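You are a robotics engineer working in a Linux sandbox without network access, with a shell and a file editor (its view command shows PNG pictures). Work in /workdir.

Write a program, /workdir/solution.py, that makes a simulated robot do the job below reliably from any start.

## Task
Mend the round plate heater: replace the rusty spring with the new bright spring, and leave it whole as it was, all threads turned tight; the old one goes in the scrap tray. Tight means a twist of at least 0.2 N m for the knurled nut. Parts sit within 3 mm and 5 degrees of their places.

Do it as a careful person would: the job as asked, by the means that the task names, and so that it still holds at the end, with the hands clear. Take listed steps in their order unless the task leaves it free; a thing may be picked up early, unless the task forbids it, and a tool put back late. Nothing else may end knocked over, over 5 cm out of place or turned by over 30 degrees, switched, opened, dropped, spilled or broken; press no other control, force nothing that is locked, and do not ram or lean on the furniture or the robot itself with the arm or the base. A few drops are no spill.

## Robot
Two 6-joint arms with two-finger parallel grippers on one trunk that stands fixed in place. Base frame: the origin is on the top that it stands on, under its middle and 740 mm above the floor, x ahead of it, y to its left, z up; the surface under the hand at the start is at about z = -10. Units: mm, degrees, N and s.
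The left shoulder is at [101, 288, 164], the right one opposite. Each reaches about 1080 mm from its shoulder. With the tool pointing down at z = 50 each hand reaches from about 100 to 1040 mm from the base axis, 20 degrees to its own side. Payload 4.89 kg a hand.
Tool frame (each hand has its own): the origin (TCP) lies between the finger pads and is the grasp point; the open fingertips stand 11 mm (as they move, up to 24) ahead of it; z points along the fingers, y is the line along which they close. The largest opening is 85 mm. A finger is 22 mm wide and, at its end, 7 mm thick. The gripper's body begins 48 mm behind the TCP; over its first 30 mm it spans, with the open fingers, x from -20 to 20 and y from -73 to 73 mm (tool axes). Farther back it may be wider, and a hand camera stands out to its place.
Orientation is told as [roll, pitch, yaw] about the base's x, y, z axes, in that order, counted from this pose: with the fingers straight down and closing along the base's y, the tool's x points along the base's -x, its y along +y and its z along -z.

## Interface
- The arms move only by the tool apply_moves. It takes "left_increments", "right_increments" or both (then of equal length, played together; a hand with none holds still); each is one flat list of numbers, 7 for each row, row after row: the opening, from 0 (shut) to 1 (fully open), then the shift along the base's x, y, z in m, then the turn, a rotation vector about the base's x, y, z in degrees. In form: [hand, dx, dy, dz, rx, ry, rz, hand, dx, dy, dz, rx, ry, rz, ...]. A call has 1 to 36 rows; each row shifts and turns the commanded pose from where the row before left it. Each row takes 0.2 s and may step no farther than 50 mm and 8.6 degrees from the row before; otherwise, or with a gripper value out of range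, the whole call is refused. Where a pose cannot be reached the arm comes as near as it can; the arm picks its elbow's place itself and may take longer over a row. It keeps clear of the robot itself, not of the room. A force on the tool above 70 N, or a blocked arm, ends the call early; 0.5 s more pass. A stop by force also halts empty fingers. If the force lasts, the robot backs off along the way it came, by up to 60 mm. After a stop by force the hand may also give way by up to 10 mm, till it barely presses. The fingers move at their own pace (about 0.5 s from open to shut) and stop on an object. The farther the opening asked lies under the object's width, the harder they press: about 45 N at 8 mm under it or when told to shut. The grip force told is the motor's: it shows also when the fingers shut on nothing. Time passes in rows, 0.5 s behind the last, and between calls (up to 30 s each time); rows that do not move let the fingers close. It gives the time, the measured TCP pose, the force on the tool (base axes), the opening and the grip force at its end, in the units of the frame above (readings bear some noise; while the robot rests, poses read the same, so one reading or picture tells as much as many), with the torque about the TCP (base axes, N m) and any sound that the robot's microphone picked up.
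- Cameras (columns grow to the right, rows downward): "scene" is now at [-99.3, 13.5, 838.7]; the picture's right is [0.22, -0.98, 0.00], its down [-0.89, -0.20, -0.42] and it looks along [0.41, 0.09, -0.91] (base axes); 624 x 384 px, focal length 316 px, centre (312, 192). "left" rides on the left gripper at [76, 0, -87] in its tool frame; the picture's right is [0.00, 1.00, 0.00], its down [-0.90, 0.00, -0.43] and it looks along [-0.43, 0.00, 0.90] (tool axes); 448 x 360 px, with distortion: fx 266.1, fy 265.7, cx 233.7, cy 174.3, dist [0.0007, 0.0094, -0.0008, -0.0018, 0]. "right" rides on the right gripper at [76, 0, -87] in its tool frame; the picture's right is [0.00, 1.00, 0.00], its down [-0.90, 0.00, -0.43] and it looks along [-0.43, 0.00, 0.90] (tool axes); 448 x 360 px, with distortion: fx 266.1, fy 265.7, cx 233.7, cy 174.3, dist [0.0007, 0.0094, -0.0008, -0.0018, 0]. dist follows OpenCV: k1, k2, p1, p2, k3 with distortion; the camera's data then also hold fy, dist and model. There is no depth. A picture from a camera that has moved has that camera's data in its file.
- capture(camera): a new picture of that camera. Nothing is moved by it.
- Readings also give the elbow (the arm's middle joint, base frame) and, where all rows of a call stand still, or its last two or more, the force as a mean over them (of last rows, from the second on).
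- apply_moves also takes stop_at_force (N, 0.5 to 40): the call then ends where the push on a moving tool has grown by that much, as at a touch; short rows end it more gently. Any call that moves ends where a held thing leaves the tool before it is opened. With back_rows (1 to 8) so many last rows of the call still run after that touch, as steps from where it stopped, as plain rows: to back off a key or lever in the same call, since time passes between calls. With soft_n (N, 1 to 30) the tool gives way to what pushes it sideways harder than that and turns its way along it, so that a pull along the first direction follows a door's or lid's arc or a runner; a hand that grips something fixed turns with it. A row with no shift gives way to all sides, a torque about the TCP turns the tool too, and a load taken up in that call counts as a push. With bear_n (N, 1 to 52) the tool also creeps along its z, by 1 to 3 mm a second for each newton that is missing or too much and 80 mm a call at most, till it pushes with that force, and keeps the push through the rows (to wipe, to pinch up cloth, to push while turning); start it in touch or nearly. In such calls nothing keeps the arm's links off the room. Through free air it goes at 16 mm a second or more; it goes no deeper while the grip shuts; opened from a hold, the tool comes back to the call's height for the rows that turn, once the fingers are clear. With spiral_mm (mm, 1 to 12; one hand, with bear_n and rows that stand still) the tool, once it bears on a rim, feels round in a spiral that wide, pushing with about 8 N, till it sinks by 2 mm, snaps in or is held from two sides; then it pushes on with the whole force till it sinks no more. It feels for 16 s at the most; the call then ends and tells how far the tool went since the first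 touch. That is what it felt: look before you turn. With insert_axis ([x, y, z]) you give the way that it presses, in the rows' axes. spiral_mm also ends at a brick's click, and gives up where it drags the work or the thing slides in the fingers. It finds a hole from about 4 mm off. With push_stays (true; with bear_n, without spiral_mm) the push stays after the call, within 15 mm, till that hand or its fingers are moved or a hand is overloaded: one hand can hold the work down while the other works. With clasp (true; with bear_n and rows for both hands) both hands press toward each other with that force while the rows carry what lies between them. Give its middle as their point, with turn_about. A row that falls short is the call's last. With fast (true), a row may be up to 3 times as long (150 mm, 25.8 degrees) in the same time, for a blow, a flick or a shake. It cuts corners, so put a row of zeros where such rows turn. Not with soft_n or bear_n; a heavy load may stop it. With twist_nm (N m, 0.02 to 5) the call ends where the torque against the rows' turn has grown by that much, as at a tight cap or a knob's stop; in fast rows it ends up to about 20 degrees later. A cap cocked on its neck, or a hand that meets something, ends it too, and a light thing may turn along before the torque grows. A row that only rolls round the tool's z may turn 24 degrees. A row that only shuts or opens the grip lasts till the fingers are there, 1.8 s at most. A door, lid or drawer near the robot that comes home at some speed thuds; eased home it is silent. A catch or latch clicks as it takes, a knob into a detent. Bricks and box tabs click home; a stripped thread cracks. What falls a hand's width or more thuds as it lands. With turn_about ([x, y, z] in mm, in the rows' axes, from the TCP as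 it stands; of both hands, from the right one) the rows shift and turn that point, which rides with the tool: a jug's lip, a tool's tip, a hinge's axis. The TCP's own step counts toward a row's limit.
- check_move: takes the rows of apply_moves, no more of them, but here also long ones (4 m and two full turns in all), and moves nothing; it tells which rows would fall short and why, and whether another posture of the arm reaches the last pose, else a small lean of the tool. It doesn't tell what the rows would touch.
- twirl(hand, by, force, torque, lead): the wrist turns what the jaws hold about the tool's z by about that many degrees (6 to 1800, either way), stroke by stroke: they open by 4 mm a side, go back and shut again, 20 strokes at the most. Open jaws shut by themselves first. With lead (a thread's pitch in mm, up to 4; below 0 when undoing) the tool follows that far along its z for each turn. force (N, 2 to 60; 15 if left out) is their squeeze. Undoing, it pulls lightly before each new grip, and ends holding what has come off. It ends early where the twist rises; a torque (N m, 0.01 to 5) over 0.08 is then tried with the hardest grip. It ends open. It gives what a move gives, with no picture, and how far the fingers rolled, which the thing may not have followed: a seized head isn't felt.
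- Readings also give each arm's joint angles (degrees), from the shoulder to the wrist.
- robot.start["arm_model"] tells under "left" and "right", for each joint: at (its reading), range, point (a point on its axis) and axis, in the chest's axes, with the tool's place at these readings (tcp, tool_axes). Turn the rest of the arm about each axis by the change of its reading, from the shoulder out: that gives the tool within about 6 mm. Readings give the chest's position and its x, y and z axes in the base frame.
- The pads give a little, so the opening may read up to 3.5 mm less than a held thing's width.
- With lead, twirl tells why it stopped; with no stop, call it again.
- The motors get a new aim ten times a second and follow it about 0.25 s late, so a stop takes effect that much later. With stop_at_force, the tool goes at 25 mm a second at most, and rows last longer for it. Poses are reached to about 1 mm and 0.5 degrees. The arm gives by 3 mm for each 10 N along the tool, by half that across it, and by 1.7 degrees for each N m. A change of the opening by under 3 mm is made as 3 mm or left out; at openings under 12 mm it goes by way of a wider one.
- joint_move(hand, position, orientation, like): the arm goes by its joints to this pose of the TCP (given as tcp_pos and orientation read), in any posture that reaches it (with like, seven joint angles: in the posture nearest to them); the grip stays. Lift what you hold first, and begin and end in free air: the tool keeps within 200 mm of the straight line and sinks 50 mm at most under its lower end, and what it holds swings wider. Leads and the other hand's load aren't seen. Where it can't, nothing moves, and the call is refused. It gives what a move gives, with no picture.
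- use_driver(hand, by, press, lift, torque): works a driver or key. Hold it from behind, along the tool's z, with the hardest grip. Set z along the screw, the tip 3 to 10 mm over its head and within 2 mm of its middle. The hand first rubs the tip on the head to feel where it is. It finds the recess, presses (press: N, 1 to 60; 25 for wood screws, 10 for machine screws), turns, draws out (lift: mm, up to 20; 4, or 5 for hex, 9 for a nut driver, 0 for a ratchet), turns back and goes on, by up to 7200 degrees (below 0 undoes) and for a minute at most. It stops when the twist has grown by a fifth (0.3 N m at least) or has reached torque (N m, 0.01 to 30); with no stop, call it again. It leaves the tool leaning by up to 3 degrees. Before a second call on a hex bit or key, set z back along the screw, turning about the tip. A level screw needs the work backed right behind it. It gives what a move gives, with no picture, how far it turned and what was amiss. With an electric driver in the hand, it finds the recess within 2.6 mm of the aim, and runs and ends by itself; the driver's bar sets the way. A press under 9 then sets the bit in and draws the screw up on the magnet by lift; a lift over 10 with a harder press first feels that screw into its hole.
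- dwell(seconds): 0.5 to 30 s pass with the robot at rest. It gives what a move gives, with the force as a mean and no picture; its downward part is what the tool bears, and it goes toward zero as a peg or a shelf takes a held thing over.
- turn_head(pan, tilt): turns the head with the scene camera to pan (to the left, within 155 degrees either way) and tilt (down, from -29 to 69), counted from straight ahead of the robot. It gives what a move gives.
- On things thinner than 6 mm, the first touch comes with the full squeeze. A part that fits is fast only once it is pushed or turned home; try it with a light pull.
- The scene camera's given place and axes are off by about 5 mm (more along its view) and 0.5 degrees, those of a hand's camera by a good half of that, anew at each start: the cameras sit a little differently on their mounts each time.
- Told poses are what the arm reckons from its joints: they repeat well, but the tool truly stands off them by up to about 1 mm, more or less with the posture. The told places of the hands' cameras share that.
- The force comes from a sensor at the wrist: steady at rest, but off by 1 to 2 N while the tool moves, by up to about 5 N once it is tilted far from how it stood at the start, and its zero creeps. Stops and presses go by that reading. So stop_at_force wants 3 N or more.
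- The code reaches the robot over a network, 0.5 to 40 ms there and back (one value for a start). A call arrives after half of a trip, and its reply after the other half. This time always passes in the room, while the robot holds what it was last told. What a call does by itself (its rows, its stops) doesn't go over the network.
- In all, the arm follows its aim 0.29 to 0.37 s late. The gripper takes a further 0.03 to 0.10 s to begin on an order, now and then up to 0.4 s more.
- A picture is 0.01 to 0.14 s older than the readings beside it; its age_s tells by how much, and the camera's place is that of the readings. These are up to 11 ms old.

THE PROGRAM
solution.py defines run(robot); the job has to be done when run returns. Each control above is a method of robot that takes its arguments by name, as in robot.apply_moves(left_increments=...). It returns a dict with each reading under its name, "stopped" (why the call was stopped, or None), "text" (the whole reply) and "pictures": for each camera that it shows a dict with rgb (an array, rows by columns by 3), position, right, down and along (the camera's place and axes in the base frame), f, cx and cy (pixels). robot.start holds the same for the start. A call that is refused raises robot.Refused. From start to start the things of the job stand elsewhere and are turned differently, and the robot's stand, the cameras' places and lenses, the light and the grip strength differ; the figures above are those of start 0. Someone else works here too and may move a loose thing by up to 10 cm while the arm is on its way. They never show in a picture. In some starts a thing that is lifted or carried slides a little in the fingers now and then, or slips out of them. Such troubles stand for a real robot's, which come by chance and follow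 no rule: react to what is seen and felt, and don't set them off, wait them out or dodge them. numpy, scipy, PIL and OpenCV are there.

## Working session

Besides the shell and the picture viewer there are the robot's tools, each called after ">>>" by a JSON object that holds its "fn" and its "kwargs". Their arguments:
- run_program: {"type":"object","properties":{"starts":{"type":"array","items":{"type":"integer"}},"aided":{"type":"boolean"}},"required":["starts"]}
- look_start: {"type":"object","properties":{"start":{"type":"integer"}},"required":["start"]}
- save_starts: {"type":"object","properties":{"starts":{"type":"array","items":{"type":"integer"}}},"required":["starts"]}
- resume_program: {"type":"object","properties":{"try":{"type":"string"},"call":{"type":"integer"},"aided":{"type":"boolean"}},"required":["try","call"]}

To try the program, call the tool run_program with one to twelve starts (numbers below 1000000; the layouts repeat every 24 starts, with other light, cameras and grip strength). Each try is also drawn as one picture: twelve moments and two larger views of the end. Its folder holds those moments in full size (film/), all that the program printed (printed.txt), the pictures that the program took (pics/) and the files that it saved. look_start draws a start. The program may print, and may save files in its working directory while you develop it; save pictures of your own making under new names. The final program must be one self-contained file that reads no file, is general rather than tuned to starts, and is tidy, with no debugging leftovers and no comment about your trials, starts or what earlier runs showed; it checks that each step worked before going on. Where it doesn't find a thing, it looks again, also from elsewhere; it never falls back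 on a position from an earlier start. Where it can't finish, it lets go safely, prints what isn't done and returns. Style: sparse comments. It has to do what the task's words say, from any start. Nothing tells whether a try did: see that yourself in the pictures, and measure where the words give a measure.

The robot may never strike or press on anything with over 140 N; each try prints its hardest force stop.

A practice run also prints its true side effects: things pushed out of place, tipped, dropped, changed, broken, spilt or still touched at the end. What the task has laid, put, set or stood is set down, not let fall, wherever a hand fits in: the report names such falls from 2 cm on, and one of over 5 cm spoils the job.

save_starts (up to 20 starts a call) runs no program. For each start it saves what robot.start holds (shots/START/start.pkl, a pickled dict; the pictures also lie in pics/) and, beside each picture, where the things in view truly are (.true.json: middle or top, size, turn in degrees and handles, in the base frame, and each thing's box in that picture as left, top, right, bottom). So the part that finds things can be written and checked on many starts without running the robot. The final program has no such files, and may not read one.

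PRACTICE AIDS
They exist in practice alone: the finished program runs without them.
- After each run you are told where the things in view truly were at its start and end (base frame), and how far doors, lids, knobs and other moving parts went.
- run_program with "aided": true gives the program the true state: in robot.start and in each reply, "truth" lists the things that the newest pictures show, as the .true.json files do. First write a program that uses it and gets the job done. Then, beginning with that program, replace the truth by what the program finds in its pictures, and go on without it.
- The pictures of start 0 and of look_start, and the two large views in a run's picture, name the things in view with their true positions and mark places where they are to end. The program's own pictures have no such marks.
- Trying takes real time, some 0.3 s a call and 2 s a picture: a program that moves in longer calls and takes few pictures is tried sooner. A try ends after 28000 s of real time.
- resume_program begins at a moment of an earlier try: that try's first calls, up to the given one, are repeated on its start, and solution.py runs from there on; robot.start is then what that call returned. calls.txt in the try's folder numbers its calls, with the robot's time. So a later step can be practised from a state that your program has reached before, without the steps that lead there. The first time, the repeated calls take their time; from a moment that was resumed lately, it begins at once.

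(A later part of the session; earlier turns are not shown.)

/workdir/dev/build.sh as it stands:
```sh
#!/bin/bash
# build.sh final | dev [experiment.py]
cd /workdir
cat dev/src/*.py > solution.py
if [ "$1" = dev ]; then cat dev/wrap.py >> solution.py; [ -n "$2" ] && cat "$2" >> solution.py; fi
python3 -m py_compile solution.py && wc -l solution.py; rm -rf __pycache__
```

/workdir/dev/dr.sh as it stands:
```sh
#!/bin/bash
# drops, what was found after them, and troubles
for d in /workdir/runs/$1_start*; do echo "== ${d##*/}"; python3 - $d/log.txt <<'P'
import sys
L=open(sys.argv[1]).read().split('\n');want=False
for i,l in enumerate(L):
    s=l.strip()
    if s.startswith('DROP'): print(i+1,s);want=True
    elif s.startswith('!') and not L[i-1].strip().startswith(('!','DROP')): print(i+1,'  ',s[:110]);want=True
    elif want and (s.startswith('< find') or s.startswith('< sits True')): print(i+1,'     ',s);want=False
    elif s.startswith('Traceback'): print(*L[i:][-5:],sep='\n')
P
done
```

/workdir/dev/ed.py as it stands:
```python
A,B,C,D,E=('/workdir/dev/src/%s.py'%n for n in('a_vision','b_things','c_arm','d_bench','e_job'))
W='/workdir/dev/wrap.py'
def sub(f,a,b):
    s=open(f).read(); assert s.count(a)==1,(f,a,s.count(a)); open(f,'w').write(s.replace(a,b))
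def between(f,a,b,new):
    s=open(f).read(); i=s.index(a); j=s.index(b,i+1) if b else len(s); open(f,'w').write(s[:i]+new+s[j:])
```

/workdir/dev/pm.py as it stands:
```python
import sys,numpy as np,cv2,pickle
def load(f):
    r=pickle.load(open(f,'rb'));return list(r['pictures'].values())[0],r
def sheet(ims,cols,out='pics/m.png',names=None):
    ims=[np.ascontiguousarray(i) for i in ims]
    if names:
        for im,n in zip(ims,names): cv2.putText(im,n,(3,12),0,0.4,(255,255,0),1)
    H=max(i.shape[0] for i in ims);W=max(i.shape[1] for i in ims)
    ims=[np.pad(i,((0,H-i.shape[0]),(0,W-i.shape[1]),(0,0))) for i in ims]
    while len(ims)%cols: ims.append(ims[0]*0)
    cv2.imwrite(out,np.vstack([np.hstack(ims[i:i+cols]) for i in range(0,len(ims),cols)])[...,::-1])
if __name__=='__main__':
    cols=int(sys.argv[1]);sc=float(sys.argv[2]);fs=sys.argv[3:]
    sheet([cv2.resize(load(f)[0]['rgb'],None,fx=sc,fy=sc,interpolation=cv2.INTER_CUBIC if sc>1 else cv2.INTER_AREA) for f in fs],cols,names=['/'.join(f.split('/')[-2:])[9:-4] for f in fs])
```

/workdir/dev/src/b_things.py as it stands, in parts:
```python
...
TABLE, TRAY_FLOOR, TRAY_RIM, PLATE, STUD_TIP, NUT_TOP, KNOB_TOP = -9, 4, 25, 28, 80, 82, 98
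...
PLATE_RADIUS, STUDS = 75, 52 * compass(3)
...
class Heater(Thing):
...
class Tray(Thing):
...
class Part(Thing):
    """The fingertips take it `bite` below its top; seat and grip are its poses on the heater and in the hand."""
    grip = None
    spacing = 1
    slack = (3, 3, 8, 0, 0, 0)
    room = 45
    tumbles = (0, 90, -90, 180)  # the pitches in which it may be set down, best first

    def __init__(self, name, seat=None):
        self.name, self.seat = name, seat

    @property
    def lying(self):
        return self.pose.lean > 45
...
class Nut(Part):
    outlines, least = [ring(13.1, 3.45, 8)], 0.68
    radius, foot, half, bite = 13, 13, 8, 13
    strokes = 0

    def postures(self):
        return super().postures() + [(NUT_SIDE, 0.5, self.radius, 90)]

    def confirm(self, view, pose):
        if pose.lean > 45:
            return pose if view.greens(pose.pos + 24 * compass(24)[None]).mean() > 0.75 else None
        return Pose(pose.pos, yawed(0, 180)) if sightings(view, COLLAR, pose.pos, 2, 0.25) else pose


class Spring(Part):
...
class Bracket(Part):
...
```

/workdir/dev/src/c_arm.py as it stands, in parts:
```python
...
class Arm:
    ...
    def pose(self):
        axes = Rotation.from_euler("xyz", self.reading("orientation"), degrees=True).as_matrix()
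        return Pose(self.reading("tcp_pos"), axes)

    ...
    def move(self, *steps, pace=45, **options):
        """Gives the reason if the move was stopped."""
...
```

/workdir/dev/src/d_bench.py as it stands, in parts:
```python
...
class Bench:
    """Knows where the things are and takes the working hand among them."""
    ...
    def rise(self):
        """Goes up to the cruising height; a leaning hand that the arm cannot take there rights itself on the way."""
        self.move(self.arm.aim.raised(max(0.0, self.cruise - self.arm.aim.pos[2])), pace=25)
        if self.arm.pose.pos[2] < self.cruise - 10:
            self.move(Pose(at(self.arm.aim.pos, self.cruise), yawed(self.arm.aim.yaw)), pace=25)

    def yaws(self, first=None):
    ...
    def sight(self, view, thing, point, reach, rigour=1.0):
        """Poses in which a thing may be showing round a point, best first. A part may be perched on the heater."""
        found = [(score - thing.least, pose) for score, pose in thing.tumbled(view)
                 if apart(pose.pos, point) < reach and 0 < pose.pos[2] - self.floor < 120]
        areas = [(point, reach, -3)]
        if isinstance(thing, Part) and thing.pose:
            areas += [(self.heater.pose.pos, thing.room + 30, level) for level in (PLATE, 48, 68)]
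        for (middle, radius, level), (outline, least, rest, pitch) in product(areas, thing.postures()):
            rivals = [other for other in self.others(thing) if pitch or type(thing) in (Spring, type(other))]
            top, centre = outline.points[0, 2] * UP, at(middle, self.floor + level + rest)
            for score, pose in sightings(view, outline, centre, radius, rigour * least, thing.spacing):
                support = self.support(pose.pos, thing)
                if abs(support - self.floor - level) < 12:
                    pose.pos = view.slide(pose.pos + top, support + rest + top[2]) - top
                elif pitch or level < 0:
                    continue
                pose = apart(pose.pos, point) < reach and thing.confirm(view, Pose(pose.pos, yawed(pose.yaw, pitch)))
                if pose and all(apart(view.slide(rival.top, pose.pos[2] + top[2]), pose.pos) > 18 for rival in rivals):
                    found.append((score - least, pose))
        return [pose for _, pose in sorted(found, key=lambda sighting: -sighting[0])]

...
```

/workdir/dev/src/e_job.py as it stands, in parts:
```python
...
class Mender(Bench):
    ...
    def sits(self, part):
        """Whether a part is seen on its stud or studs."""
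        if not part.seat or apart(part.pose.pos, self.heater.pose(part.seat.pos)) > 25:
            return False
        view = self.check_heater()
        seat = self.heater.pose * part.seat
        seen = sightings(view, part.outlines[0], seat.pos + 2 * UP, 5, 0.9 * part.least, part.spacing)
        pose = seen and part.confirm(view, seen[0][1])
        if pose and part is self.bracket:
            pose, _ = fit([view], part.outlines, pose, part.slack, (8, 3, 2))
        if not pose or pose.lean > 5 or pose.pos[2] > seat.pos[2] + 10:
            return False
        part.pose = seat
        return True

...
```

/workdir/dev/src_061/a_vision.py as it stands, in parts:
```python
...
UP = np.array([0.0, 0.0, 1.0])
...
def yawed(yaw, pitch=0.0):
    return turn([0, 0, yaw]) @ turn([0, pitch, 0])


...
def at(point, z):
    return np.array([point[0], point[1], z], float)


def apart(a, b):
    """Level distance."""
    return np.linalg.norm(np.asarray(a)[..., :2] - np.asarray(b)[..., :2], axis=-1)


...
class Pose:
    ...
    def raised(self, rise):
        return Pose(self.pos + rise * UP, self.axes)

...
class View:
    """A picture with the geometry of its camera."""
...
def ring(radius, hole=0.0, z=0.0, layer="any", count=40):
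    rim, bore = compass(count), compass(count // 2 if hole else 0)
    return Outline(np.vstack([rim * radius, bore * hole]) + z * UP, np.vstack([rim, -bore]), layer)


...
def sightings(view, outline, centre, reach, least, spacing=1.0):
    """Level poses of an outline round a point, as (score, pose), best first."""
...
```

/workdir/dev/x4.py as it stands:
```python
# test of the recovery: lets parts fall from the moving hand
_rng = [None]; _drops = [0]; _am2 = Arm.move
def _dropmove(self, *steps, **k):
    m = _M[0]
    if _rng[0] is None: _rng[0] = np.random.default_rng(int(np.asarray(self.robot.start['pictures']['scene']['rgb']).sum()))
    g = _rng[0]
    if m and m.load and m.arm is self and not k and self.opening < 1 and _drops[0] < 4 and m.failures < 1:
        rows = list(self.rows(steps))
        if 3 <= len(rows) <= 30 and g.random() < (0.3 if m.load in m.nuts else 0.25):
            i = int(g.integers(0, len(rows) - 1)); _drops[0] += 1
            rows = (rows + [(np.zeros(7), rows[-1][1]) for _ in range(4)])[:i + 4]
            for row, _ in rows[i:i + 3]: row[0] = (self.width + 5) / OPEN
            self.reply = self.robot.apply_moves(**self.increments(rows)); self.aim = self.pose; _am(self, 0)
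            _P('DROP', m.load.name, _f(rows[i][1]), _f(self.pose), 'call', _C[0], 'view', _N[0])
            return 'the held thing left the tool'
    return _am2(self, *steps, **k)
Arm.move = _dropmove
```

```bash
cd /workdir; dev/dr.sh 064 | cut -c1-150 | uniq -f1 | head -80; n=$(grep -n 'DROP bracket' runs/064_start8044/log.txt | tail -1 | cut -d: -f1); sed -n "$n,+75p" runs/064_start8044/log.txt | cut -c1-180; tail -12 runs/064_start8044/log.txt | cut -c1-180
```

```text
== 064_start8002
268 DROP rusty spring (215.8 -11.6 157.2|17.9) (161.5 -122.0 157.2|18.2) call 178 view 21
281       < find  (161.1 -121.5 7.2|78.9) true [162.0, -122.0, 12.0] -101.0/None
317    ! find Trouble('the rusty spring was not found')
322    ! scrap Trouble('the rusty spring was not found')
333       < find  (161.4 -121.3 7.2|78.9) true [162.0, -122.0, 12.0] -101.0/None
524 DROP knurled nut (292.9 -84.8 157.2|17.9) (298.0 44.9 157.4|17.8) call 734 view 73
544       < find  (309.2 -83.3 20.2|6.0 L90.0) true [309.0, -83.0, 20.0] 98.0/90
564    ! set_down Trouble('something is in the way of the knurled nut')
593       < find  (330.7 -141.5 15.2|0.0) true [331.0, -142.0, 16.0] 93.0/0
701 DROP knurled nut (309.6 26.4 157.2|17.3) (321.9 6.2 157.1|17.2) call 843 view 85
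723       < find  (406.1 44.1 15.2|0.0) true [406.0, 44.0, 16.0] -117.0/0
822 DROP knurled nut (278.0 124.5 157.2|17.4) (297.2 45.8 157.1|17.6) call 917 view 93
871    ! find Trouble('the knurled nut was not found')
902       < find  (268.9 161.3 20.2|102.0 L90.0) true [269.0, 162.0, 20.0] 14.0/90
== 064_start8013
151 DROP knurled nut (396.4 -30.6 154.7|127.4) (428.2 -105.0 155.1|107.4) call 111 view 17
163       < find  (396.4 -30.6 85.0|0.0) true [396.0, -30.0, 85.0] 59.0/0
232 DROP knurled nut (452.6 73.5 154.7|137.0) (466.0 132.2 154.4|136.9 L0.4) call 166 view 20
245       < find  (445.6 44.6 84.9|0.0) true [446.0, 45.0, 85.0] 68.0/0
301 DROP bracket (376.0 -11.5 154.7|-33.1) (306.0 -110.5 154.2|-32.8 L0.4) call 209 view 23
323       < find  (396.2 20.0 104.6|146.9 L1.6) true [386.0, 27.0, 103.0] -123.0/0
538 DROP knurled nut (383.4 31.1 154.7|-33.0) (357.1 48.7 154.8|-33.1) call 375 view 46
586    ! find Trouble('the knurled nut was not found')
591    ! take Trouble('the knurled nut was not found')
634    ! find Trouble('the knurled nut was not found')
639    ! take Trouble('the knurled nut was not found')
689    ! find Trouble('the knurled nut was not found')
694    ! take Trouble('the knurled nut was not found')
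736    ! find Trouble('the knurled nut was not found')
741    ! take Trouble('the knurled nut was not found')
== 064_start8015
104 DROP knurled nut (267.1 0.3 153.9|115.5) (247.6 -27.4 153.5|109.1) call 79 view 16
116       < find  (329.7 -82.2 16.9|-126.0 L90.0) true [330.0, -82.0, 16.0] 143.0/90
256 DROP bracket (366.2 133.8 153.9|-13.2) (372.8 223.1 153.7|-13.2) call 176 view 21
274       < find  (371.0 183.7 22.9|166.7) true [358.0, 187.0, 23.0] -103.0/0
434 DROP bracket (373.7 77.4 153.9|-13.0) (373.8 40.6 154.2|-13.0) call 274 view 37
455       < find  (359.8 142.7 40.8|135.5 L28.7) true [350.0, 150.0, 36.0] -135.0/29
521 DROP knurled nut (360.6 -1.2 153.9|-13.3) (373.2 40.8 153.3|-13.4) call 320 view 44
538       < find  (374.9 -81.9 11.9|0.0) true [375.0, -82.0, 12.0] -153.0/0
629    ! lift Trouble('the knurled nut is not in the fingers')
646       < find  (413.7 -29.3 11.9|0.0) true [414.0, -30.0, 12.0] -46.0/180
== 064_start8028
73 DROP new spring (192.3 -26.0 150.8|-168.9 L9.6) (207.9 -26.2 151.6|-155.3 L30.4) call 66 view 15
85       < find  (219.3 -186.1 0.8|82.1) true [220.0, -186.0, 5.0] -98.0/None
160 DROP knurled nut (354.7 -35.5 150.8|124.1) (307.7 -90.5 151.1|104.1) call 131 view 22
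172       < find  (354.7 -35.4 81.0|0.0) true [355.0, -36.0, 81.0] 117.0/0
241 DROP knurled nut (447.4 -77.3 150.8|118.5) (450.2 -109.5 150.9|112.0) call 186 view 25
255       < find  (515.9 -114.6 -0.2|0.0) true [515.0, -115.0, 0.0] -134.0/0
316 DROP knurled nut (377.9 52.1 150.8|133.7) (337.7 123.1 150.9|133.7) call 235 view 28
330       < find  (377.7 51.9 81.0|0.0) true [377.0, 52.0, 81.0] 128.0/0
== 064_start8033
152 DROP knurled nut (335.8 9.4 149.9|122.1) (336.7 -39.2 150.3|108.9) call 111 view 17
168       < find  (330.0 -59.0 7.9|0.0) true [330.0, -59.0, 8.0] -71.0/0
555 DROP knurled nut (340.2 -63.7 149.9|-20.9) (339.4 44.4 149.6|-21.4) call 351 view 44
577       < find  (340.2 -63.2 7.9|0.0) true [340.0, -63.0, 8.0] -69.0/0
== 064_start8044
268 DROP rusty spring (255.5 -129.1 156.5|39.0) (179.7 -148.0 156.5|38.7) call 179 view 21
281       < find  (179.7 -148.1 6.5|113.4) true [180.0, -148.0, 11.0] 113.0/None
357 DROP new spring (242.3 -6.5 156.5|39.0) (348.0 -53.1 156.7|39.1 L0.4) call 239 view 33
377       < find  (208.0 7.9 22.5|0.0) true [208.0, 8.0, 23.0] -75.0/0
445 DROP bracket (355.5 -135.0 156.5|39.1) (383.5 -68.0 156.1|39.0) call 299 view 45
466       < find  (340.3 -179.2 44.3|-133.3 L36.1) true [331.0, -187.0, 40.0] -43.0/37
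482    ! check_heater Trouble('the heater is out of reach')
488    ! set_down Trouble('there is no place for the bracket')
  DROP bracket (355.5 -135.0 156.5|39.1) (383.5 -68.0 156.1|39.0) call 299 view 45
 ! check_heater Trouble('the bracket is not in the fingers')
! put_on Trouble('the bracket is not in the fingers')
m#300 t503 (383.4 -68.0 156.5|38.9) pace=25 -> (383.5 -68.0 156.1|39.0) F [0.2 -0.5 0.1] T0.08,0.03,0.01 w0.0 
> put_on bracket
 > sits bracket
  > check_heater
   m#302 t505 (383.5 -67.9 156.5|39.0) 85 -> (383.5 -68.0 156.4|39.0) F [0.2 -0.3 -0.1] T0.03,0.03,0.03 w85.2 
   . fit [v46]  [(371.9 -77.4 6.5|-141.0),0.72]
  < check_heater v46 
 < sits False (383.2 -68.5 6.5|-141.5) true [331.0, -187.0, 40.0] -43.0/37
 > take bracket
  > find bracket
   m#305 t506 (383.2 -68.5 156.5|-11.6) 85 -> (383.4 -68.0 156.3|-11.5) F [0.2 -0.1 0.1] T0.04,0.02,0.02 w85.2 
   . fit [v47]  [(340.0 -179.0 44.7|-133.2 L36.5),0.73]
   . fit [v47]  [(335.9 -173.1 -12.2|-95.8 L78.4),0.31]
   m#308 t509 (359.6 -183.0 156.5|-11.6) 85 -> (359.4 -183.0 156.5|-11.4) F [0.4 0.5 0.1] T-0.05,0.09,0.01 w85.2 
   . fit [v48]  [(316.8 -156.0 51.5|-163.0 L58.4),0.29]
   . fit [v48]  [(340.0 -179.4 46.4|-133.2 L36.6),0.75]
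   . sightings v48  [[0.43,(338.0 -167.0 22.5|102.0)]]
   . fit [v47,v48]  [(340.3 -179.2 44.3|-133.3 L36.1),0.72]
  < find  (340.3 -179.2 44.3|-133.3 L36.1) true [331.0, -187.0, 40.0] -43.0/37
  > lift bracket
   m#311 t513 (342.8 -192.5 156.5|-79.2 L36.1) 38 -> (342.6 -192.5 156.9|-79.2 L36.2) F [1.6 0.0 1.1] T-0.10,0.16,0.11 w38.4 
   > lower (342.8 -192.5 62.9|-79.2 L36.1)
    m#312 t517 (342.8 -192.5 70.9|-79.2 L36.1) pace=5 stop=4 -> (342.6 -192.6 71.0|-79.2 L36.2) F [1.3 0.2 1.4] T-0.16,0.13,0.12 w38.1 
    m#313 t519 (342.8 -192.5 62.9|-79.2 L36.1) pace=2 stop=4 -> (342.6 -192.5 63.4|-79.2 L36.2) F [1.7 0.0 1.7] T-0.14,0.16,0.14 w38.1 
   < lower 0.49 
   m#314 t520 0 -> (342.5 -192.6 63.5|-79.2 L36.1) F [1.3 -0.2 1.6] T-0.15,0.08,0.12 w24.8 
   m#315 t522 (342.8 -192.5 105.9|-79.2 L36.1) pace=5 stop=10 -> (342.1 -192.2 105.8|-79.2 L36.1) F [1.6 0.1 -0.8] T-0.07,0.15,0.11 w24.8 
   m#316 t524 (342.8 -192.5 226.5|-79.2 L36.1) pace=25 -> (342.6 -192.4 199.3|-79.2 L36.1) F [1.3 -0.5 -0.6] T-0.02,0.13,0.09 w24.8 
   m#317 t524 (342.6 -192.4 226.5|-79.2) pace=25 -> (342.7 -192.1 200.0|-79.2 L35.7) F [1.3 -0.1 -0.5] T-0.09,0.13,0.10 w24.8 
  < lift  (340.1 -179.0 180.8|-133.6 L35.6) grip (0.4 0.0 -23.3|-59.6)
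  > pass_to . bracket
  < pass_to  
 < take  (340.1 -179.0 180.8|-133.6 L35.6)
 > check_heater
 ! check_heater Trouble('the heater is out of reach')
! put_on Trouble('the heater is out of reach')
m#386 t528 (342.7 -192.1 226.5|-79.2 L35.7) pace=25 -> (342.7 -192.2 200.0|-79.2 L35.7) F [1.0 -0.3 -0.8] T-0.04,0.11,0.08 w24.8 
m#387 t528 (342.7 -192.2 226.5|-79.2) pace=25 -> (342.7 -192.2 200.0|-79.2 L35.7) F [1.3 -0.3 -0.5] T-0.07,0.12,0.10 w24.8 
> park bracket
 > set_down bracket [313.8 -235.4 6.5]
 ! set_down Trouble('there is no place for the bracket')
! park Trouble('there is no place for the bracket')
m#1236 t557 (342.7 -192.2 226.5|-79.2 L35.7) pace=25 -> (342.7 -192.2 200.0|-79.2 L35.7) F [1.3 -0.2 -0.6] T-0.06,0.12,0.10 w24.8 
m#1237 t558 (342.7 -192.2 226.5|-79.2) pace=25 -> (342.7 -192.2 200.0|-79.2 L35.7) F [1.1 0.0 -0.3] T-0.11,0.10,0.11 w24.8 
> park bracket
 > set_down bracket [313.8 -235.4 6.5]
 ! set_down Trouble('there is no place for the bracket')
! park Trouble('there is no place for the bracket')
m#2086 t586 (342.7 -192.2 226.5|-79.2 L35.7) pace=25 -> (342.7 -192.2 200.0|-79.2 L35.7) F [1.1 -0.3 -0.2] T-0.09,0.10,0.09 w24.8 
m#2087 t587 (342.7 -192.2 226.5|-79.2) pace=25 -> (342.7 -192.2 200.0|-79.2 L35.7) F [1.2 0.0 0.1] T-0.14,0.11,0.10 w24.8 
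> park bracket
 > set_down bracket [313.8 -235.4 6.5]
 ! set_down Trouble('there is no place for the bracket')
! park Trouble('there is no place for the bracket')
m#2936 t615 (342.7 -192.2 226.5|-79.2 L35.7) pace=25 -> (342.7 -192.2 200.0|-79.2 L35.7) F [1.7 0.0 -0.2] T-0.13,0.17,0.13 w24.8 
m#2937 t616 (342.7 -192.2 226.5|-79.2) pace=25 -> (342.7 -192.2 200.0|-79.2 L35.7) F [1.6 -0.1 -0.2] T-0.11,0.16,0.13 w24.8 
> park bracket
 > set_down bracket [313.8 -235.4 6.5]
 ! set_down Trouble('there is no place for the bracket')
! park Trouble('there is no place for the bracket')
> lower (342.7 -192.2 -2.5|-79.2 L35.7)
 m#3786 t650 (342.7 -192.2 5.5|-79.2 L35.7) pace=5 stop=4 -> (342.3 -192.2 63.9|-79.1 L35.7) F [1.4 -0.2 2.0] T-0.22,0.11,0.13 w24.8 row 30 TOUCH
 m#3787 t651 (342.7 -192.2 5.5|-79.2 L35.7) pace=5 stop=4 -> (342.3 -192.3 63.8|-79.2 L35.7) F [1.5 -0.5 1.8] T-0.02,0.13,0.16 w24.8 row 2 TOUCH
< lower 66.30 
m#3788 t652 36.80 -> (342.3 -192.3 63.8|-79.2 L35.7) F [1.5 -0.2 2.1] T-0.16,0.14,0.12 w36.7 
m#3789 t654 (342.3 -192.3 156.5|-79.2 L35.7) pace=25 -> (342.1 -192.2 157.2|-79.2 L35.6) F [1.7 -0.3 1.0] T-0.05,0.19,0.12 w36.7 
m#3791 t658 (342.3 -192.3 156.5|-79.2 L35.7) (400.0 480.1 390.0|0.0) -> (399.9 480.4 389.7|0.0 L0.4) F [0.3 -0.2 0.0] T0.03,0.05,0.01 w36.7 
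m#2937 t616 (342.7 -192.2 226.5|-79.2) pace=25 -> (342.7 -192.2 200.0|-79.2 L35.7) F [1.6 -0.1 -0.2] T-0.11,0.16,0.13 w24.8 
> park bracket
 > set_down bracket [313.8 -235.4 6.5]
 ! set_down Trouble('there is no place for the bracket')
! park Trouble('there is no place for the bracket')
> lower (342.7 -192.2 -2.5|-79.2 L35.7)
 m#3786 t650 (342.7 -192.2 5.5|-79.2 L35.7) pace=5 stop=4 -> (342.3 -192.2 63.9|-79.1 L35.7) F [1.4 -0.2 2.0] T-0.22,0.11,0.13 w24.8 row 30 TOUCH
 m#3787 t651 (342.7 -192.2 5.5|-79.2 L35.7) pace=5 stop=4 -> (342.3 -192.3 63.8|-79.2 L35.7) F [1.5 -0.5 1.8] T-0.02,0.13,0.16 w24.8 row 2 TOUCH
< lower 66.30 
m#3788 t652 36.80 -> (342.3 -192.3 63.8|-79.2 L35.7) F [1.5 -0.2 2.1] T-0.16,0.14,0.12 w36.7 
m#3789 t654 (342.3 -192.3 156.5|-79.2 L35.7) pace=25 -> (342.1 -192.2 157.2|-79.2 L35.6) F [1.7 -0.3 1.0] T-0.05,0.19,0.12 w36.7 
m#3791 t658 (342.3 -192.3 156.5|-79.2 L35.7) (400.0 480.1 390.0|0.0) -> (399.9 480.4 389.7|0.0 L0.4) F [0.3 -0.2 0.0] T0.03,0.05,0.01 w36.7 
```

```bash
cd /workdir; head -2 runs/064_start8044/refused.txt | cut -c1-330; for r in 8002 8044; do sed -n '266,345p' runs/064_start$r/log.txt | grep -v 'm#' | cut -c1-170 | head -42; echo; done; sed -n '822,835p' runs/064_start8002/log.txt | cut -c1-170
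```

```text
318 left hand would fall short: row 1 (row 1: the arm would meet the other arm; short by 26.0 mm and 0.0 degrees; another posture of the arm reaches the last pose)
319 left hand would fall short: row 1, 2 (row 1: the arm would meet the other arm; short by 26.0 mm and 0.0 degrees; another posture of the arm reaches the last pose)
 < pass_to  
 > find scrap tray
  DROP rusty spring (215.8 -11.6 157.2|17.9) (161.5 -122.0 157.2|18.2) call 178 view 21
 ! find Trouble('the rusty spring is not in the fingers')
! scrap Trouble('the rusty spring is not in the fingers')
> scrap
 > sits rusty spring
 < sits False (161.6 -122.0 7.2|-162.1) true [234.0, 25.0, 52.0] -72.0/0
 > find scrap tray
  . sightings v23  [[0.96,(160.6 -121.1 4.2|78.0)]]
  . fit [v22,v23]  [(161.4 -121.5 7.4|79.1 L1.2),0.89]
  . fit [v23]  [(161.1 -121.5 7.2|78.9),1.00]
 < find  (161.1 -121.5 7.2|78.9) true [162.0, -122.0, 12.0] -101.0/None
 > find rusty spring
  . sightings v26  [[0.69,(242.4 23.1 20.2|0.0)]]
  . fit [v25,v26]  [(231.9 25.3 65.5|0.0),0.35]
  . fit [v25,v27]  [(232.2 24.7 62.7|0.0),0.42]
  . sightings v28  [[0.67,(240.4 21.1 20.2|0.0)]]
  . fit [v25,v28]  [(232.8 26.2 66.0|0.0),0.38]
  . sightings v33  [[0.66,(240.4 22.1 20.2|0.0)]]
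  . fit [v32,v33]  [(232.6 25.4 66.3|0.0),0.46]
  . sightings v34  [[0.69,(241.4 21.1 20.2|0.0)]]
  . fit [v32,v34]  [(232.9 26.0 62.6|0.0),0.42]
  . fit [v32,v35]  [(233.1 25.9 59.3|0.0),0.44]
  . fit [v40,v41]  [(234.7 24.7 52.7|0.0),0.51]
  . fit [v41]  [(235.2 24.4 51.2|0.0),0.43]
 ! find Trouble('the rusty spring was not found')
 > strays rusty spring
  . fit [v46]  [(306.1 46.5 -1.0|-10.8),0.91]
 < strays [] (161.6 -122.0 7.2|-162.1)
! scrap Trouble('the rusty spring was not found')
> scrap
 > sits rusty spring
 < sits False (161.6 -122.0 7.2|-162.1) true [235.0, 24.0, 52.0] -77.0/0
 > find scrap tray
  . sightings v48  [[0.97,(160.9 -120.5 4.2|78.0)]]
  . fit [v47,v48]  [(161.5 -121.1 7.3|79.0),0.99]
  . fit [v48]  [(161.4 -121.3 7.2|78.9),1.00]
 < find  (161.4 -121.3 7.2|78.9) true [162.0, -122.0, 12.0] -101.0/None
 > find rusty spring
  . sightings v55  [[0.70,(236.4 16.1 20.2|0.0)]]
  . fit [v54,v55]  [(234.2 26.2 58.8|0.0),0.52]

 < pass_to  
 > find scrap tray
  DROP rusty spring (255.5 -129.1 156.5|39.0) (179.7 -148.0 156.5|38.7) call 179 view 21
 ! find Trouble('the rusty spring is not in the fingers')
! scrap Trouble('the rusty spring is not in the fingers')
> scrap
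 > sits rusty spring
 < sits False (179.3 -148.2 6.5|-141.5) true [332.0, -110.0, 51.0] -51.0/0
 > find scrap tray
  . sightings v23  [[0.94,(180.4 -148.0 3.5|114.0)]]
  . fit [v22,v23]  [(179.7 -148.1 6.1|113.4),0.90]
  . fit [v23]  [(179.7 -148.1 6.5|113.4),1.00]
 < find  (179.7 -148.1 6.5|113.4) true [180.0, -148.0, 11.0] 113.0/None
 > find rusty spring
  . sightings v25  [[0.94,(290.6 -121.4 19.5|0.0)]]
  . fit [v24,v25]  [(290.2 -121.5 23.1|0.0),0.82]
  . fit [v25]  [(290.3 -121.4 22.5|0.0),0.80]
 < find  (290.3 -121.4 22.5|0.0) true [290.0, -121.0, 23.0] -51.0/0
 > lift rusty spring
  > lower (290.3 -121.4 44.5|29.0)
  < lower 0.00 
 < lift  (290.1 -121.2 135.0|0.0) grip (-0.3 0.0 -22.0|-29.1)
 > pass_to . rusty spring
 < pass_to  
 > find scrap tray
  . sightings v27  [[0.93,(178.7 -147.9 3.5|114.0)]]
  . fit [v26,v27]  [(179.9 -148.2 5.9|113.4 L0.5),0.81]
  . fit [v27]  [(179.8 -148.2 6.5|113.5),0.98]
 < find  (179.8 -148.2 6.5|113.5) true [180.0, -148.0, 11.0] 113.0/None
 > set_down rusty spring [179.8 -148.2 10.5]
  > lower (180.1 -148.2 48.5|-11.0)
  < lower 0.20 
 < set_down  (180.2 -147.7 26.7|-40.1)
 > find scrap tray
  . sightings v29  [[0.93,(178.8 -148.0 3.5|114.0)]]
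  . fit [v28,v29]  [(179.9 -148.2 6.2|113.5 L0.7),0.99]
  . fit [v29]  [(179.7 -148.3 6.5|113.5),1.00]
 < find  (179.7 -148.3 6.5|113.5) true [180.0, -148.0, 11.0] 113.0/None
 > find rusty spring
  . sightings v31  [[0.88,(180.7 -148.2 19.5|0.0)]]
  . fit [v30,v31]  [(179.9 -148.1 27.7|0.0),0.91]
  . fit [v31]  [(180.1 -148.1 26.5|0.0),0.92]

   DROP knurled nut (278.0 124.5 157.2|17.4) (297.2 45.8 157.1|17.6) call 917 view 93
  ! check_heater Trouble('the knurled nut is not in the fingers')
 ! put_on Trouble('the knurled nut is not in the fingers')
! screw_on Trouble('the knurled nut is not in the fingers')
m#918 t933 (297.2 45.8 157.2|17.6) pace=25 -> (297.2 45.8 157.1|17.6) F [-1.5 -0.1 0.4] T0.01,-0.19,0.01 w0.0 
> screw_on knurled nut
 > put_on knurled nut
  > sits knurled nut
  < sits False (297.2 45.8 7.2|-0.0) true [322.0, 6.0, 82.0] -70.0/0
  > take knurled nut
   > find knurled nut
    m#920 t936 (297.2 45.8 157.2|-32.6) 85 -> (297.1 45.8 157.0|-32.8) F [-0.5 0.7 0.7] T-0.10,-0.05,0.01 w85.1 
    . sightings v94  [[0.40,(304.5 94.3 43.2|0.0)]]
    m#923 t938 (331.6 10.3 157.2|-32.6) 85 -> (331.6 10.6 157.0|-32.8) F [-1.0 0.8 -0.1] T-0.12,-0.13,0.01 w85.1 
```

```bash
cd /workdir; cat > dev/t60.py <<'EOF'
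exec(open('/workdir/dev/lib.py').read())
from multiprocessing import Pool
def job(f):
    try: d=pickle.load(open(f,'rb'))
    except Exception: return []
    if not isinstance(d,dict) or d.get('load') is None or 'scene' in d['pictures'] or not d.get('mount'): return []
    H=Pose(*d['heater']); hand=Pose(*d['hand']); i=d['load']
    if apart(H.pos,hand.pos)>25 or i in (4,5,6): return []
    v=View(next(iter(d['pictures'].values())), Pose(*d['mount']))
    if i<3: cls,seat=Nut,H(at(STUDS[i],74))
    elif i==3: cls,seat=Bracket,H(79*UP)
    else:
        k=max(range(3),key=lambda k:apart(d['parts'][4+k][0],H.pos)); cls,seat=Spring,H(at(STUDS[k],44))
    S=sightings(v,cls.outlines[0],seat+2*UP,5,0.01,cls.spacing)
    return [(cls.__name__,S[0][0] if S else 0,f[14:])]
fs=sorted(glob.glob('/workdir/runs/0[4-6]*/v*.pkl'))
with Pool(2) as p: res=[x for o in p.map(job,fs,20) for x in o]
for k in ('Nut','Spring','Bracket'):
    a=sorted((x[1],x[2]) for x in res if x[0]==k); print(k,len(a),np.percentile([x[0] for x in a],[50,90,99]),[('%.2f'%s,f) for s,f in a[-4:]])
EOF
timeout 560 python3 dev/t60.py
```

```text
Nut 95 [0.2  0.43 0.49] [('0.49', '042_start3025/v047.pkl'), ('0.49', '042_start3027/v077.pkl'), ('0.49', '062_start8013/v171.pkl'), ('0.50', '061_start8064/v063.pkl')]
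Spring 34 [0.18 0.21 0.22] [('0.21', '042_start3038/v039.pkl'), ('0.21', '042_start3025/v031.pkl'), ('0.21', '064_start8002/v066.pkl'), ('0.23', '042_start3025/v035.pkl')]
Bracket 30 [0.18 0.2  0.22] [('0.20', '064_start8002/v070.pkl'), ('0.20', '064_start8015/v041.pkl'), ('0.21', '054_start8064/v046.pkl'), ('0.23', '059_start8083/v037.pkl')]
```

```bash
cd /workdir/dev; python3 - <<'EOF'
from ed import *
sub(D,'''        """Goes up to the cruising height; a leaning hand that the arm cannot take there rights itself on the way."""
        self.move(self.arm.aim.raised(max(0.0, self.cruise - self.arm.aim.pos[2])), pace=25)
        if self.arm.pose.pos[2] < self.cruise - 10:
            self.move(Pose(at(self.arm.aim.pos, self.cruise), yawed(self.arm.aim.yaw)), pace=25)
''','''        """Goes up to the cruising height; where the arm jams, the hand rights itself or draws back on the way."""
        self.move(self.arm.aim.raised(max(0.0, self.cruise - self.arm.aim.pos[2])), pace=25)
        hand = self.arm.aim
        if hand.pos[2] < self.cruise - 10:
            places = np.linspace(hand.pos, self.arm.rest.pos, 20)[:4]
            ways = (Pose(at(pos, self.cruise), axes) for pos, axes in product(places, (yawed(hand.yaw), hand.axes)))
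            self.move(next(filter(self.arm.reaches, ways), hand), pace=5, stop_at_force=8)
''')
sub(D,'for level in (PLATE, 48, 68)]','for level in (PLATE, 48, 68, KNOB_TOP)]')
sub(E,'''        """Whether a part is seen on its stud or studs."""
        if not part.seat or apart(part.pose.pos, self.heater.pose(part.seat.pos)) > 25:
''','''        """Whether a part is seen on its stud or studs; after a failure it may have fallen back there."""
        if not part.seat or (not self.failures and apart(part.pose.pos, self.heater.pose(part.seat.pos)) > 25):
''')
sub(E,'seat.pos + 2 * UP, 5, 0.9 * part.least','seat.pos + 2 * UP, 5, part.least_seated')
sub(B,'''    grip = None
    spacing = 1
''','''    grip = None
    least_seated = 0.45
    spacing = 1
''')
sub(B,'''    outlines, least = [ring(13.1, 3.45, 8)], 0.68
''','''    outlines, least, least_seated = [ring(13.1, 3.45, 8)], 0.68, 0.62
''')
EOF
cd ..; dev/build.sh dev dev/x4.py; awk 'length>120' dev/src/*.py
cat > dev/t61.py <<'EOF'
exec(open('/workdir/dev/lib.py').read())
def bench(f):
    d=pickle.load(open(f,'rb')); b=Bench.__new__(Bench)
    b.heater,b.tray=Heater(),Tray(); b.parts=[Nut('n') for _ in range(3)]+[Bracket('b')]+[Spring('s') for _ in range(4)]
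    b.board=Pose(*d['board']); b.heater.pose=Pose(*d['heater']); b.tray.pose=Pose(*d['tray']); b.load=None; b.gap=32
    for p,q in zip(b.parts,d['parts']): p.pose=q and Pose(*q)
    return b,View(next(iter(d['pictures'].values())), Pose(*d['mount']))
for n in range(47,56):
    b,v=bench(f'/workdir/runs/064_start8013/v{n:03d}.pkl')
    print(n,[p.pos for p in b.sight(v,b.parts[0],b.heater.pose.pos,180,0.85)[:3]])
EOF
python3 dev/t61.py
```

```text
1358 solution.py
47 [array([408.65,  15.03, 110.7 ])]
48 [array([408.33,  14.21, 110.7 ])]
49 [array([408.33,  14.21, 110.7 ]), array([405.13, -13.59,  78.7 ]), array([403.33, -29.79,  60.7 ])]
50 [array([408.33,  15.21, 110.7 ])]
51 []
52 []
53 [array([408.33,  15.21, 110.7 ])]
54 []
55 [array([408.33,  15.21, 110.7 ]), array([357.33,  49.21,  60.7 ]), array([366.33,  48.21,  40.7 ])]
```

>>> {"fn": "run_program", "kwargs": {"starts": [8013,8044,8002,8050,8071,8077], "aided": true}}

```text
start 8013: the program ran to its end; ended at 1059 s after 1185 calls; force stops 0; side effects: none; picture: runs/065_start8013/film.png
truly, at the start (base frame, mm): round plate heater middle [404.0, 19.0, 45.0], turned -123.0 degrees; bright spring middle [243.0, 94.0, 21.0], turned 171.0 degrees; bright spring middle [396.0, -30.0, 49.0], turned -123.0 degrees; bright spring middle [446.0, 45.0, 49.0], turned -123.0 degrees; spring bracket middle [388.0, 29.0, 84.0], turned -123.0 degrees; knurled nut middle [356.0, 51.0, 79.0], turned -123.0 degrees; knurled nut middle [396.0, -30.0, 79.0], turned -123.0 degrees; knurled nut middle [446.0, 45.0, 79.0], turned -123.0 degrees; scrap tray top [166.0, -38.0, 8.0], turned 115.0 degrees; leaflet middle [620.0, -113.0, 129.0], turned -98.0 degrees; green project board middle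 [346.0, -31.0, 7.0], turned -99.0 degrees
truly, at the end (base frame, mm): round plate heater middle [403.0, 20.0, 45.0], turned -124.0 degrees; bright spring middle [395.0, -29.0, 49.0], turned -124.0 degrees; bright spring middle [445.0, 46.0, 49.0], turned -124.0 degrees; spring bracket middle [386.0, 30.0, 84.0], turned -124.0 degrees; knurled nut middle [355.0, 52.0, 79.0], turned 131.0 degrees; knurled nut middle [395.0, -29.0, 79.0], turned 77.0 degrees; knurled nut middle [445.0, 46.0, 79.0], turned 96.0 degrees; rusty spring middle [161.0, -39.0, 24.0], turned -123.0 degrees; scrap tray top [165.0, -38.0, 8.0], turned 115.0 degrees
real 1820 s, 1185 calls, 95 pictures, 539 refusals

start 8044: the program ran to its end; ended at 1094 s after 1282 calls; force stops 0; side effects: none; picture: runs/065_start8044/film.png
truly, at the start (base frame, mm): round plate heater middle [376.0, -74.0, 46.0], turned -51.0 degrees; bright spring middle [207.0, 9.0, 23.0], turned -65.0 degrees; bright spring middle [421.0, -96.0, 51.0], turned -51.0 degrees; bright spring middle [365.0, -26.0, 51.0], turned -51.0 degrees; spring bracket middle [362.0, -85.0, 86.0], turned -51.0 degrees; knurled nut middle [332.0, -110.0, 81.0], turned -51.0 degrees; knurled nut middle [421.0, -96.0, 81.0], turned -51.0 degrees; knurled nut middle [365.0, -26.0, 81.0], turned -51.0 degrees; scrap tray top [180.0, -148.0, 11.0], turned 113.0 degrees; leaflet middle [636.0, -61.0, 130.0], turned -79.0 degrees; green project board middle [338.0, -75.0, 9.0], turned -80.0 degrees; scrap tray middle [180.0, -148.0, 19.0], turned 113.0 degrees
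truly, at the end (base frame, mm): round plate heater middle [376.0, -73.0, 46.0], turned -51.0 degrees; bright spring middle [420.0, -95.0, 51.0], turned -51.0 degrees; bright spring middle [364.0, -25.0, 51.0], turned -51.0 degrees; spring bracket middle [383.0, -81.0, 86.0], turned 69.0 degrees; knurled nut middle [331.0, -109.0, 81.0], turned -171.0 degrees; knurled nut middle [420.0, -95.0, 81.0], turned -117.0 degrees; knurled nut middle [363.0, -25.0, 81.0], turned 145.0 degrees; rusty spring middle [179.0, -147.0, 27.0], turned -51.0 degrees; scrap tray top [180.0, -148.0, 11.0], turned 113.0 degrees; box of coloured card middle [141.0, -930.0, 37.0], turned -170.0 degrees
real 1832 s, 1282 calls, 94 pictures, 645 refusals

start 8002: the program ran to its end; ended at 910 s after 512 calls; force stops 0; side effects: none; picture: runs/065_start8002/film.png
truly, at the start (base frame, mm): round plate heater middle [289.0, 42.0, 47.0], turned -72.0 degrees; bright spring middle [170.0, 154.0, 24.0], turned 35.0 degrees; spring bracket middle [272.0, 36.0, 87.0], turned -72.0 degrees; knurled nut middle [235.0, 24.0, 82.0], turned -72.0 degrees; knurled nut middle [323.0, 5.0, 82.0], turned -72.0 degrees; knurled nut middle [295.0, 91.0, 82.0], turned -72.0 degrees; scrap tray top [162.0, -122.0, 12.0], turned -101.0 degrees; leaflet middle [586.0, 10.0, 131.0], turned -99.0 degrees; green project board middle [296.0, 46.0, 10.0], turned -101.0 degrees
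truly, at the end (base frame, mm): round plate heater middle [289.0, 43.0, 47.0], turned -72.0 degrees; bright spring middle [322.0, 6.0, 52.0], turned -72.0 degrees; bright spring middle [295.0, 92.0, 52.0], turned -72.0 degrees; spring bracket middle [270.0, 37.0, 87.0], turned -72.0 degrees; knurled nut middle [234.0, 25.0, 82.0], turned 77.0 degrees; knurled nut middle [322.0, 6.0, 82.0], turned -13.0 degrees; knurled nut middle [295.0, 92.0, 82.0], turned 73.0 degrees; rusty spring middle [161.0, -122.0, 28.0], turned -12.0 degrees; scrap tray top [162.0, -122.0, 12.0], turned -101.0 degrees
real 1445 s, 512 calls, 65 pictures, 0 refusals

start 8050: the program ran to its end; ended at 864 s after 490 calls; force stops 0; side effects: none; picture: runs/065_start8050/film.png
truly, at the start (base frame, mm): round plate heater middle [289.0, 42.0, 44.0], turned -72.0 degrees; bright spring middle [170.0, 154.0, 21.0], turned 35.0 degrees; spring bracket middle [272.0, 36.0, 83.0], turned -72.0 degrees; knurled nut middle [235.0, 24.0, 78.0], turned -72.0 degrees; knurled nut middle [323.0, 5.0, 78.0], turned -72.0 degrees; knurled nut middle [295.0, 91.0, 78.0], turned -72.0 degrees; scrap tray top [162.0, -122.0, 9.0], turned -101.0 degrees; leaflet middle [586.0, 10.0, 128.0], turned -99.0 degrees; green project board middle [296.0, 46.0, 7.0], turned -101.0 degrees
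truly, at the end (base frame, mm): round plate heater middle [287.0, 42.0, 44.0], turned -73.0 degrees; bright spring middle [320.0, 5.0, 48.0], turned -73.0 degrees; bright spring middle [294.0, 91.0, 48.0], turned -73.0 degrees; spring bracket middle [269.0, 37.0, 83.0], turned -73.0 degrees; knurled nut middle [233.0, 25.0, 78.0], turned 131.0 degrees; knurled nut middle [320.0, 5.0, 78.0], turned 89.0 degrees; knurled nut middle [294.0, 91.0, 78.0], turned 129.0 degrees; rusty spring middle [161.0, -121.0, 25.0], turned -72.0 degrees; scrap tray top [162.0, -122.0, 9.0], turned -101.0 degrees
real 1437 s, 490 calls, 63 pictures, 0 refusals

start 8071: the program ran to its end; ended at 866 s after 497 calls; force stops 0; side effects: none; picture: runs/065_start8071/film.png
truly, at the start (base frame, mm): round plate heater middle [328.0, 77.0, 45.0], turned -88.0 degrees; bright spring middle [208.0, 130.0, 21.0], turned 72.0 degrees; spring bracket middle [310.0, 77.0, 84.0], turned -88.0 degrees; knurled nut middle [271.0, 76.0, 79.0], turned -88.0 degrees; knurled nut middle [351.0, 33.0, 79.0], turned -88.0 degrees; knurled nut middle [348.0, 123.0, 79.0], turned -88.0 degrees; scrap tray top [201.0, -126.0, 9.0], turned -93.0 degrees; leaflet middle [596.0, 39.0, 129.0], turned -92.0 degrees; green project board middle [311.0, 59.0, 8.0], turned -93.0 degrees; scrap tray middle [201.0, -126.0, 18.0], turned -93.0 degrees
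truly, at the end (base frame, mm): round plate heater middle [328.0, 77.0, 45.0], turned -89.0 degrees; bright spring middle [350.0, 32.0, 49.0], turned -89.0 degrees; bright spring middle [350.0, 124.0, 49.0], turned -89.0 degrees; spring bracket middle [310.0, 76.0, 84.0], turned -89.0 degrees; knurled nut middle [271.0, 77.0, 79.0], turned 115.0 degrees; knurled nut middle [350.0, 32.0, 79.0], turned 88.0 degrees; knurled nut middle [349.0, 122.0, 79.0], turned 116.0 degrees; rusty spring middle [201.0, -126.0, 25.0], turned -86.0 degrees; scrap tray top [202.0, -126.0, 9.0], turned -93.0 degrees
real 1480 s, 497 calls, 61 pictures, 0 refusals

start 8077: the program ran to its end; ended at 979 s after 584 calls; force stops 0; side effects: none; picture: runs/065_start8077/film.png
truly, at the start (base frame, mm): round plate heater middle [301.0, 41.0, 44.0], turned -106.0 degrees; bright spring middle [117.0, 87.0, 21.0], turned -128.0 degrees; spring bracket middle [284.0, 46.0, 84.0], turned -106.0 degrees; knurled nut middle [247.0, 57.0, 79.0], turned -106.0 degrees; knurled nut middle [309.0, -8.0, 79.0], turned -106.0 degrees; knurled nut middle [334.0, 78.0, 79.0], turned -106.0 degrees; scrap tray top [132.0, -59.0, 9.0], turned 88.0 degrees; leaflet middle [565.0, -34.0, 128.0], turned -94.0 degrees
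truly, at the end (base frame, mm): round plate heater middle [301.0, 42.0, 44.0], turned -106.0 degrees; bright spring middle [309.0, -7.0, 49.0], turned -106.0 degrees; bright spring middle [334.0, 79.0, 49.0], turned -107.0 degrees; spring bracket middle [284.0, 47.0, 84.0], turned -106.0 degrees; knurled nut middle [246.0, 58.0, 79.0], turned -153.0 degrees; knurled nut middle [309.0, -7.0, 79.0], turned 99.0 degrees; knurled nut middle [334.0, 80.0, 79.0], turned 97.0 degrees; rusty spring middle [132.0, -60.0, 25.0], turned -106.0 degrees; scrap tray top [132.0, -59.0, 9.0], turned 88.0 degrees
real 1553 s, 584 calls, 68 pictures, 7 refusals
```

```bash
cd /workdir; rm -rf dev/src_065; cp -r dev/src dev/src_065; dev/build.sh final; awk 'length>120' solution.py; grep -n -i -E 'truth|pickle|open\(|print\(|debug|trial' solution.py; python3 -m pyflakes solution.py 2>&1 | head; python3 - <<'EOF'
import ast,re
s=open('/workdir/solution.py').read(); t=ast.parse(s)
names={n.name for n in ast.walk(t) if isinstance(n,(ast.FunctionDef,ast.ClassDef))}|{n.id for b in t.body if isinstance(b,ast.Assign) for x in b.targets for n in ast.walk(x) if isinstance(n,ast.Name)}
print('unused:',[n for n in names if len(re.findall(r'\b'+n+r'\b',s))<2 and not n.startswith('__')])
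EOF
```

```text
1263 solution.py
282:        values = least_squares(lambda trial: np.append(misses(trial) * weights, trial / 2), values,
1260:        print(f"Stopped because {trouble}. Not done: {'; '.join(step[0] for step in steps)}.")
python3.13: No module named pyflakes
unused: []
```

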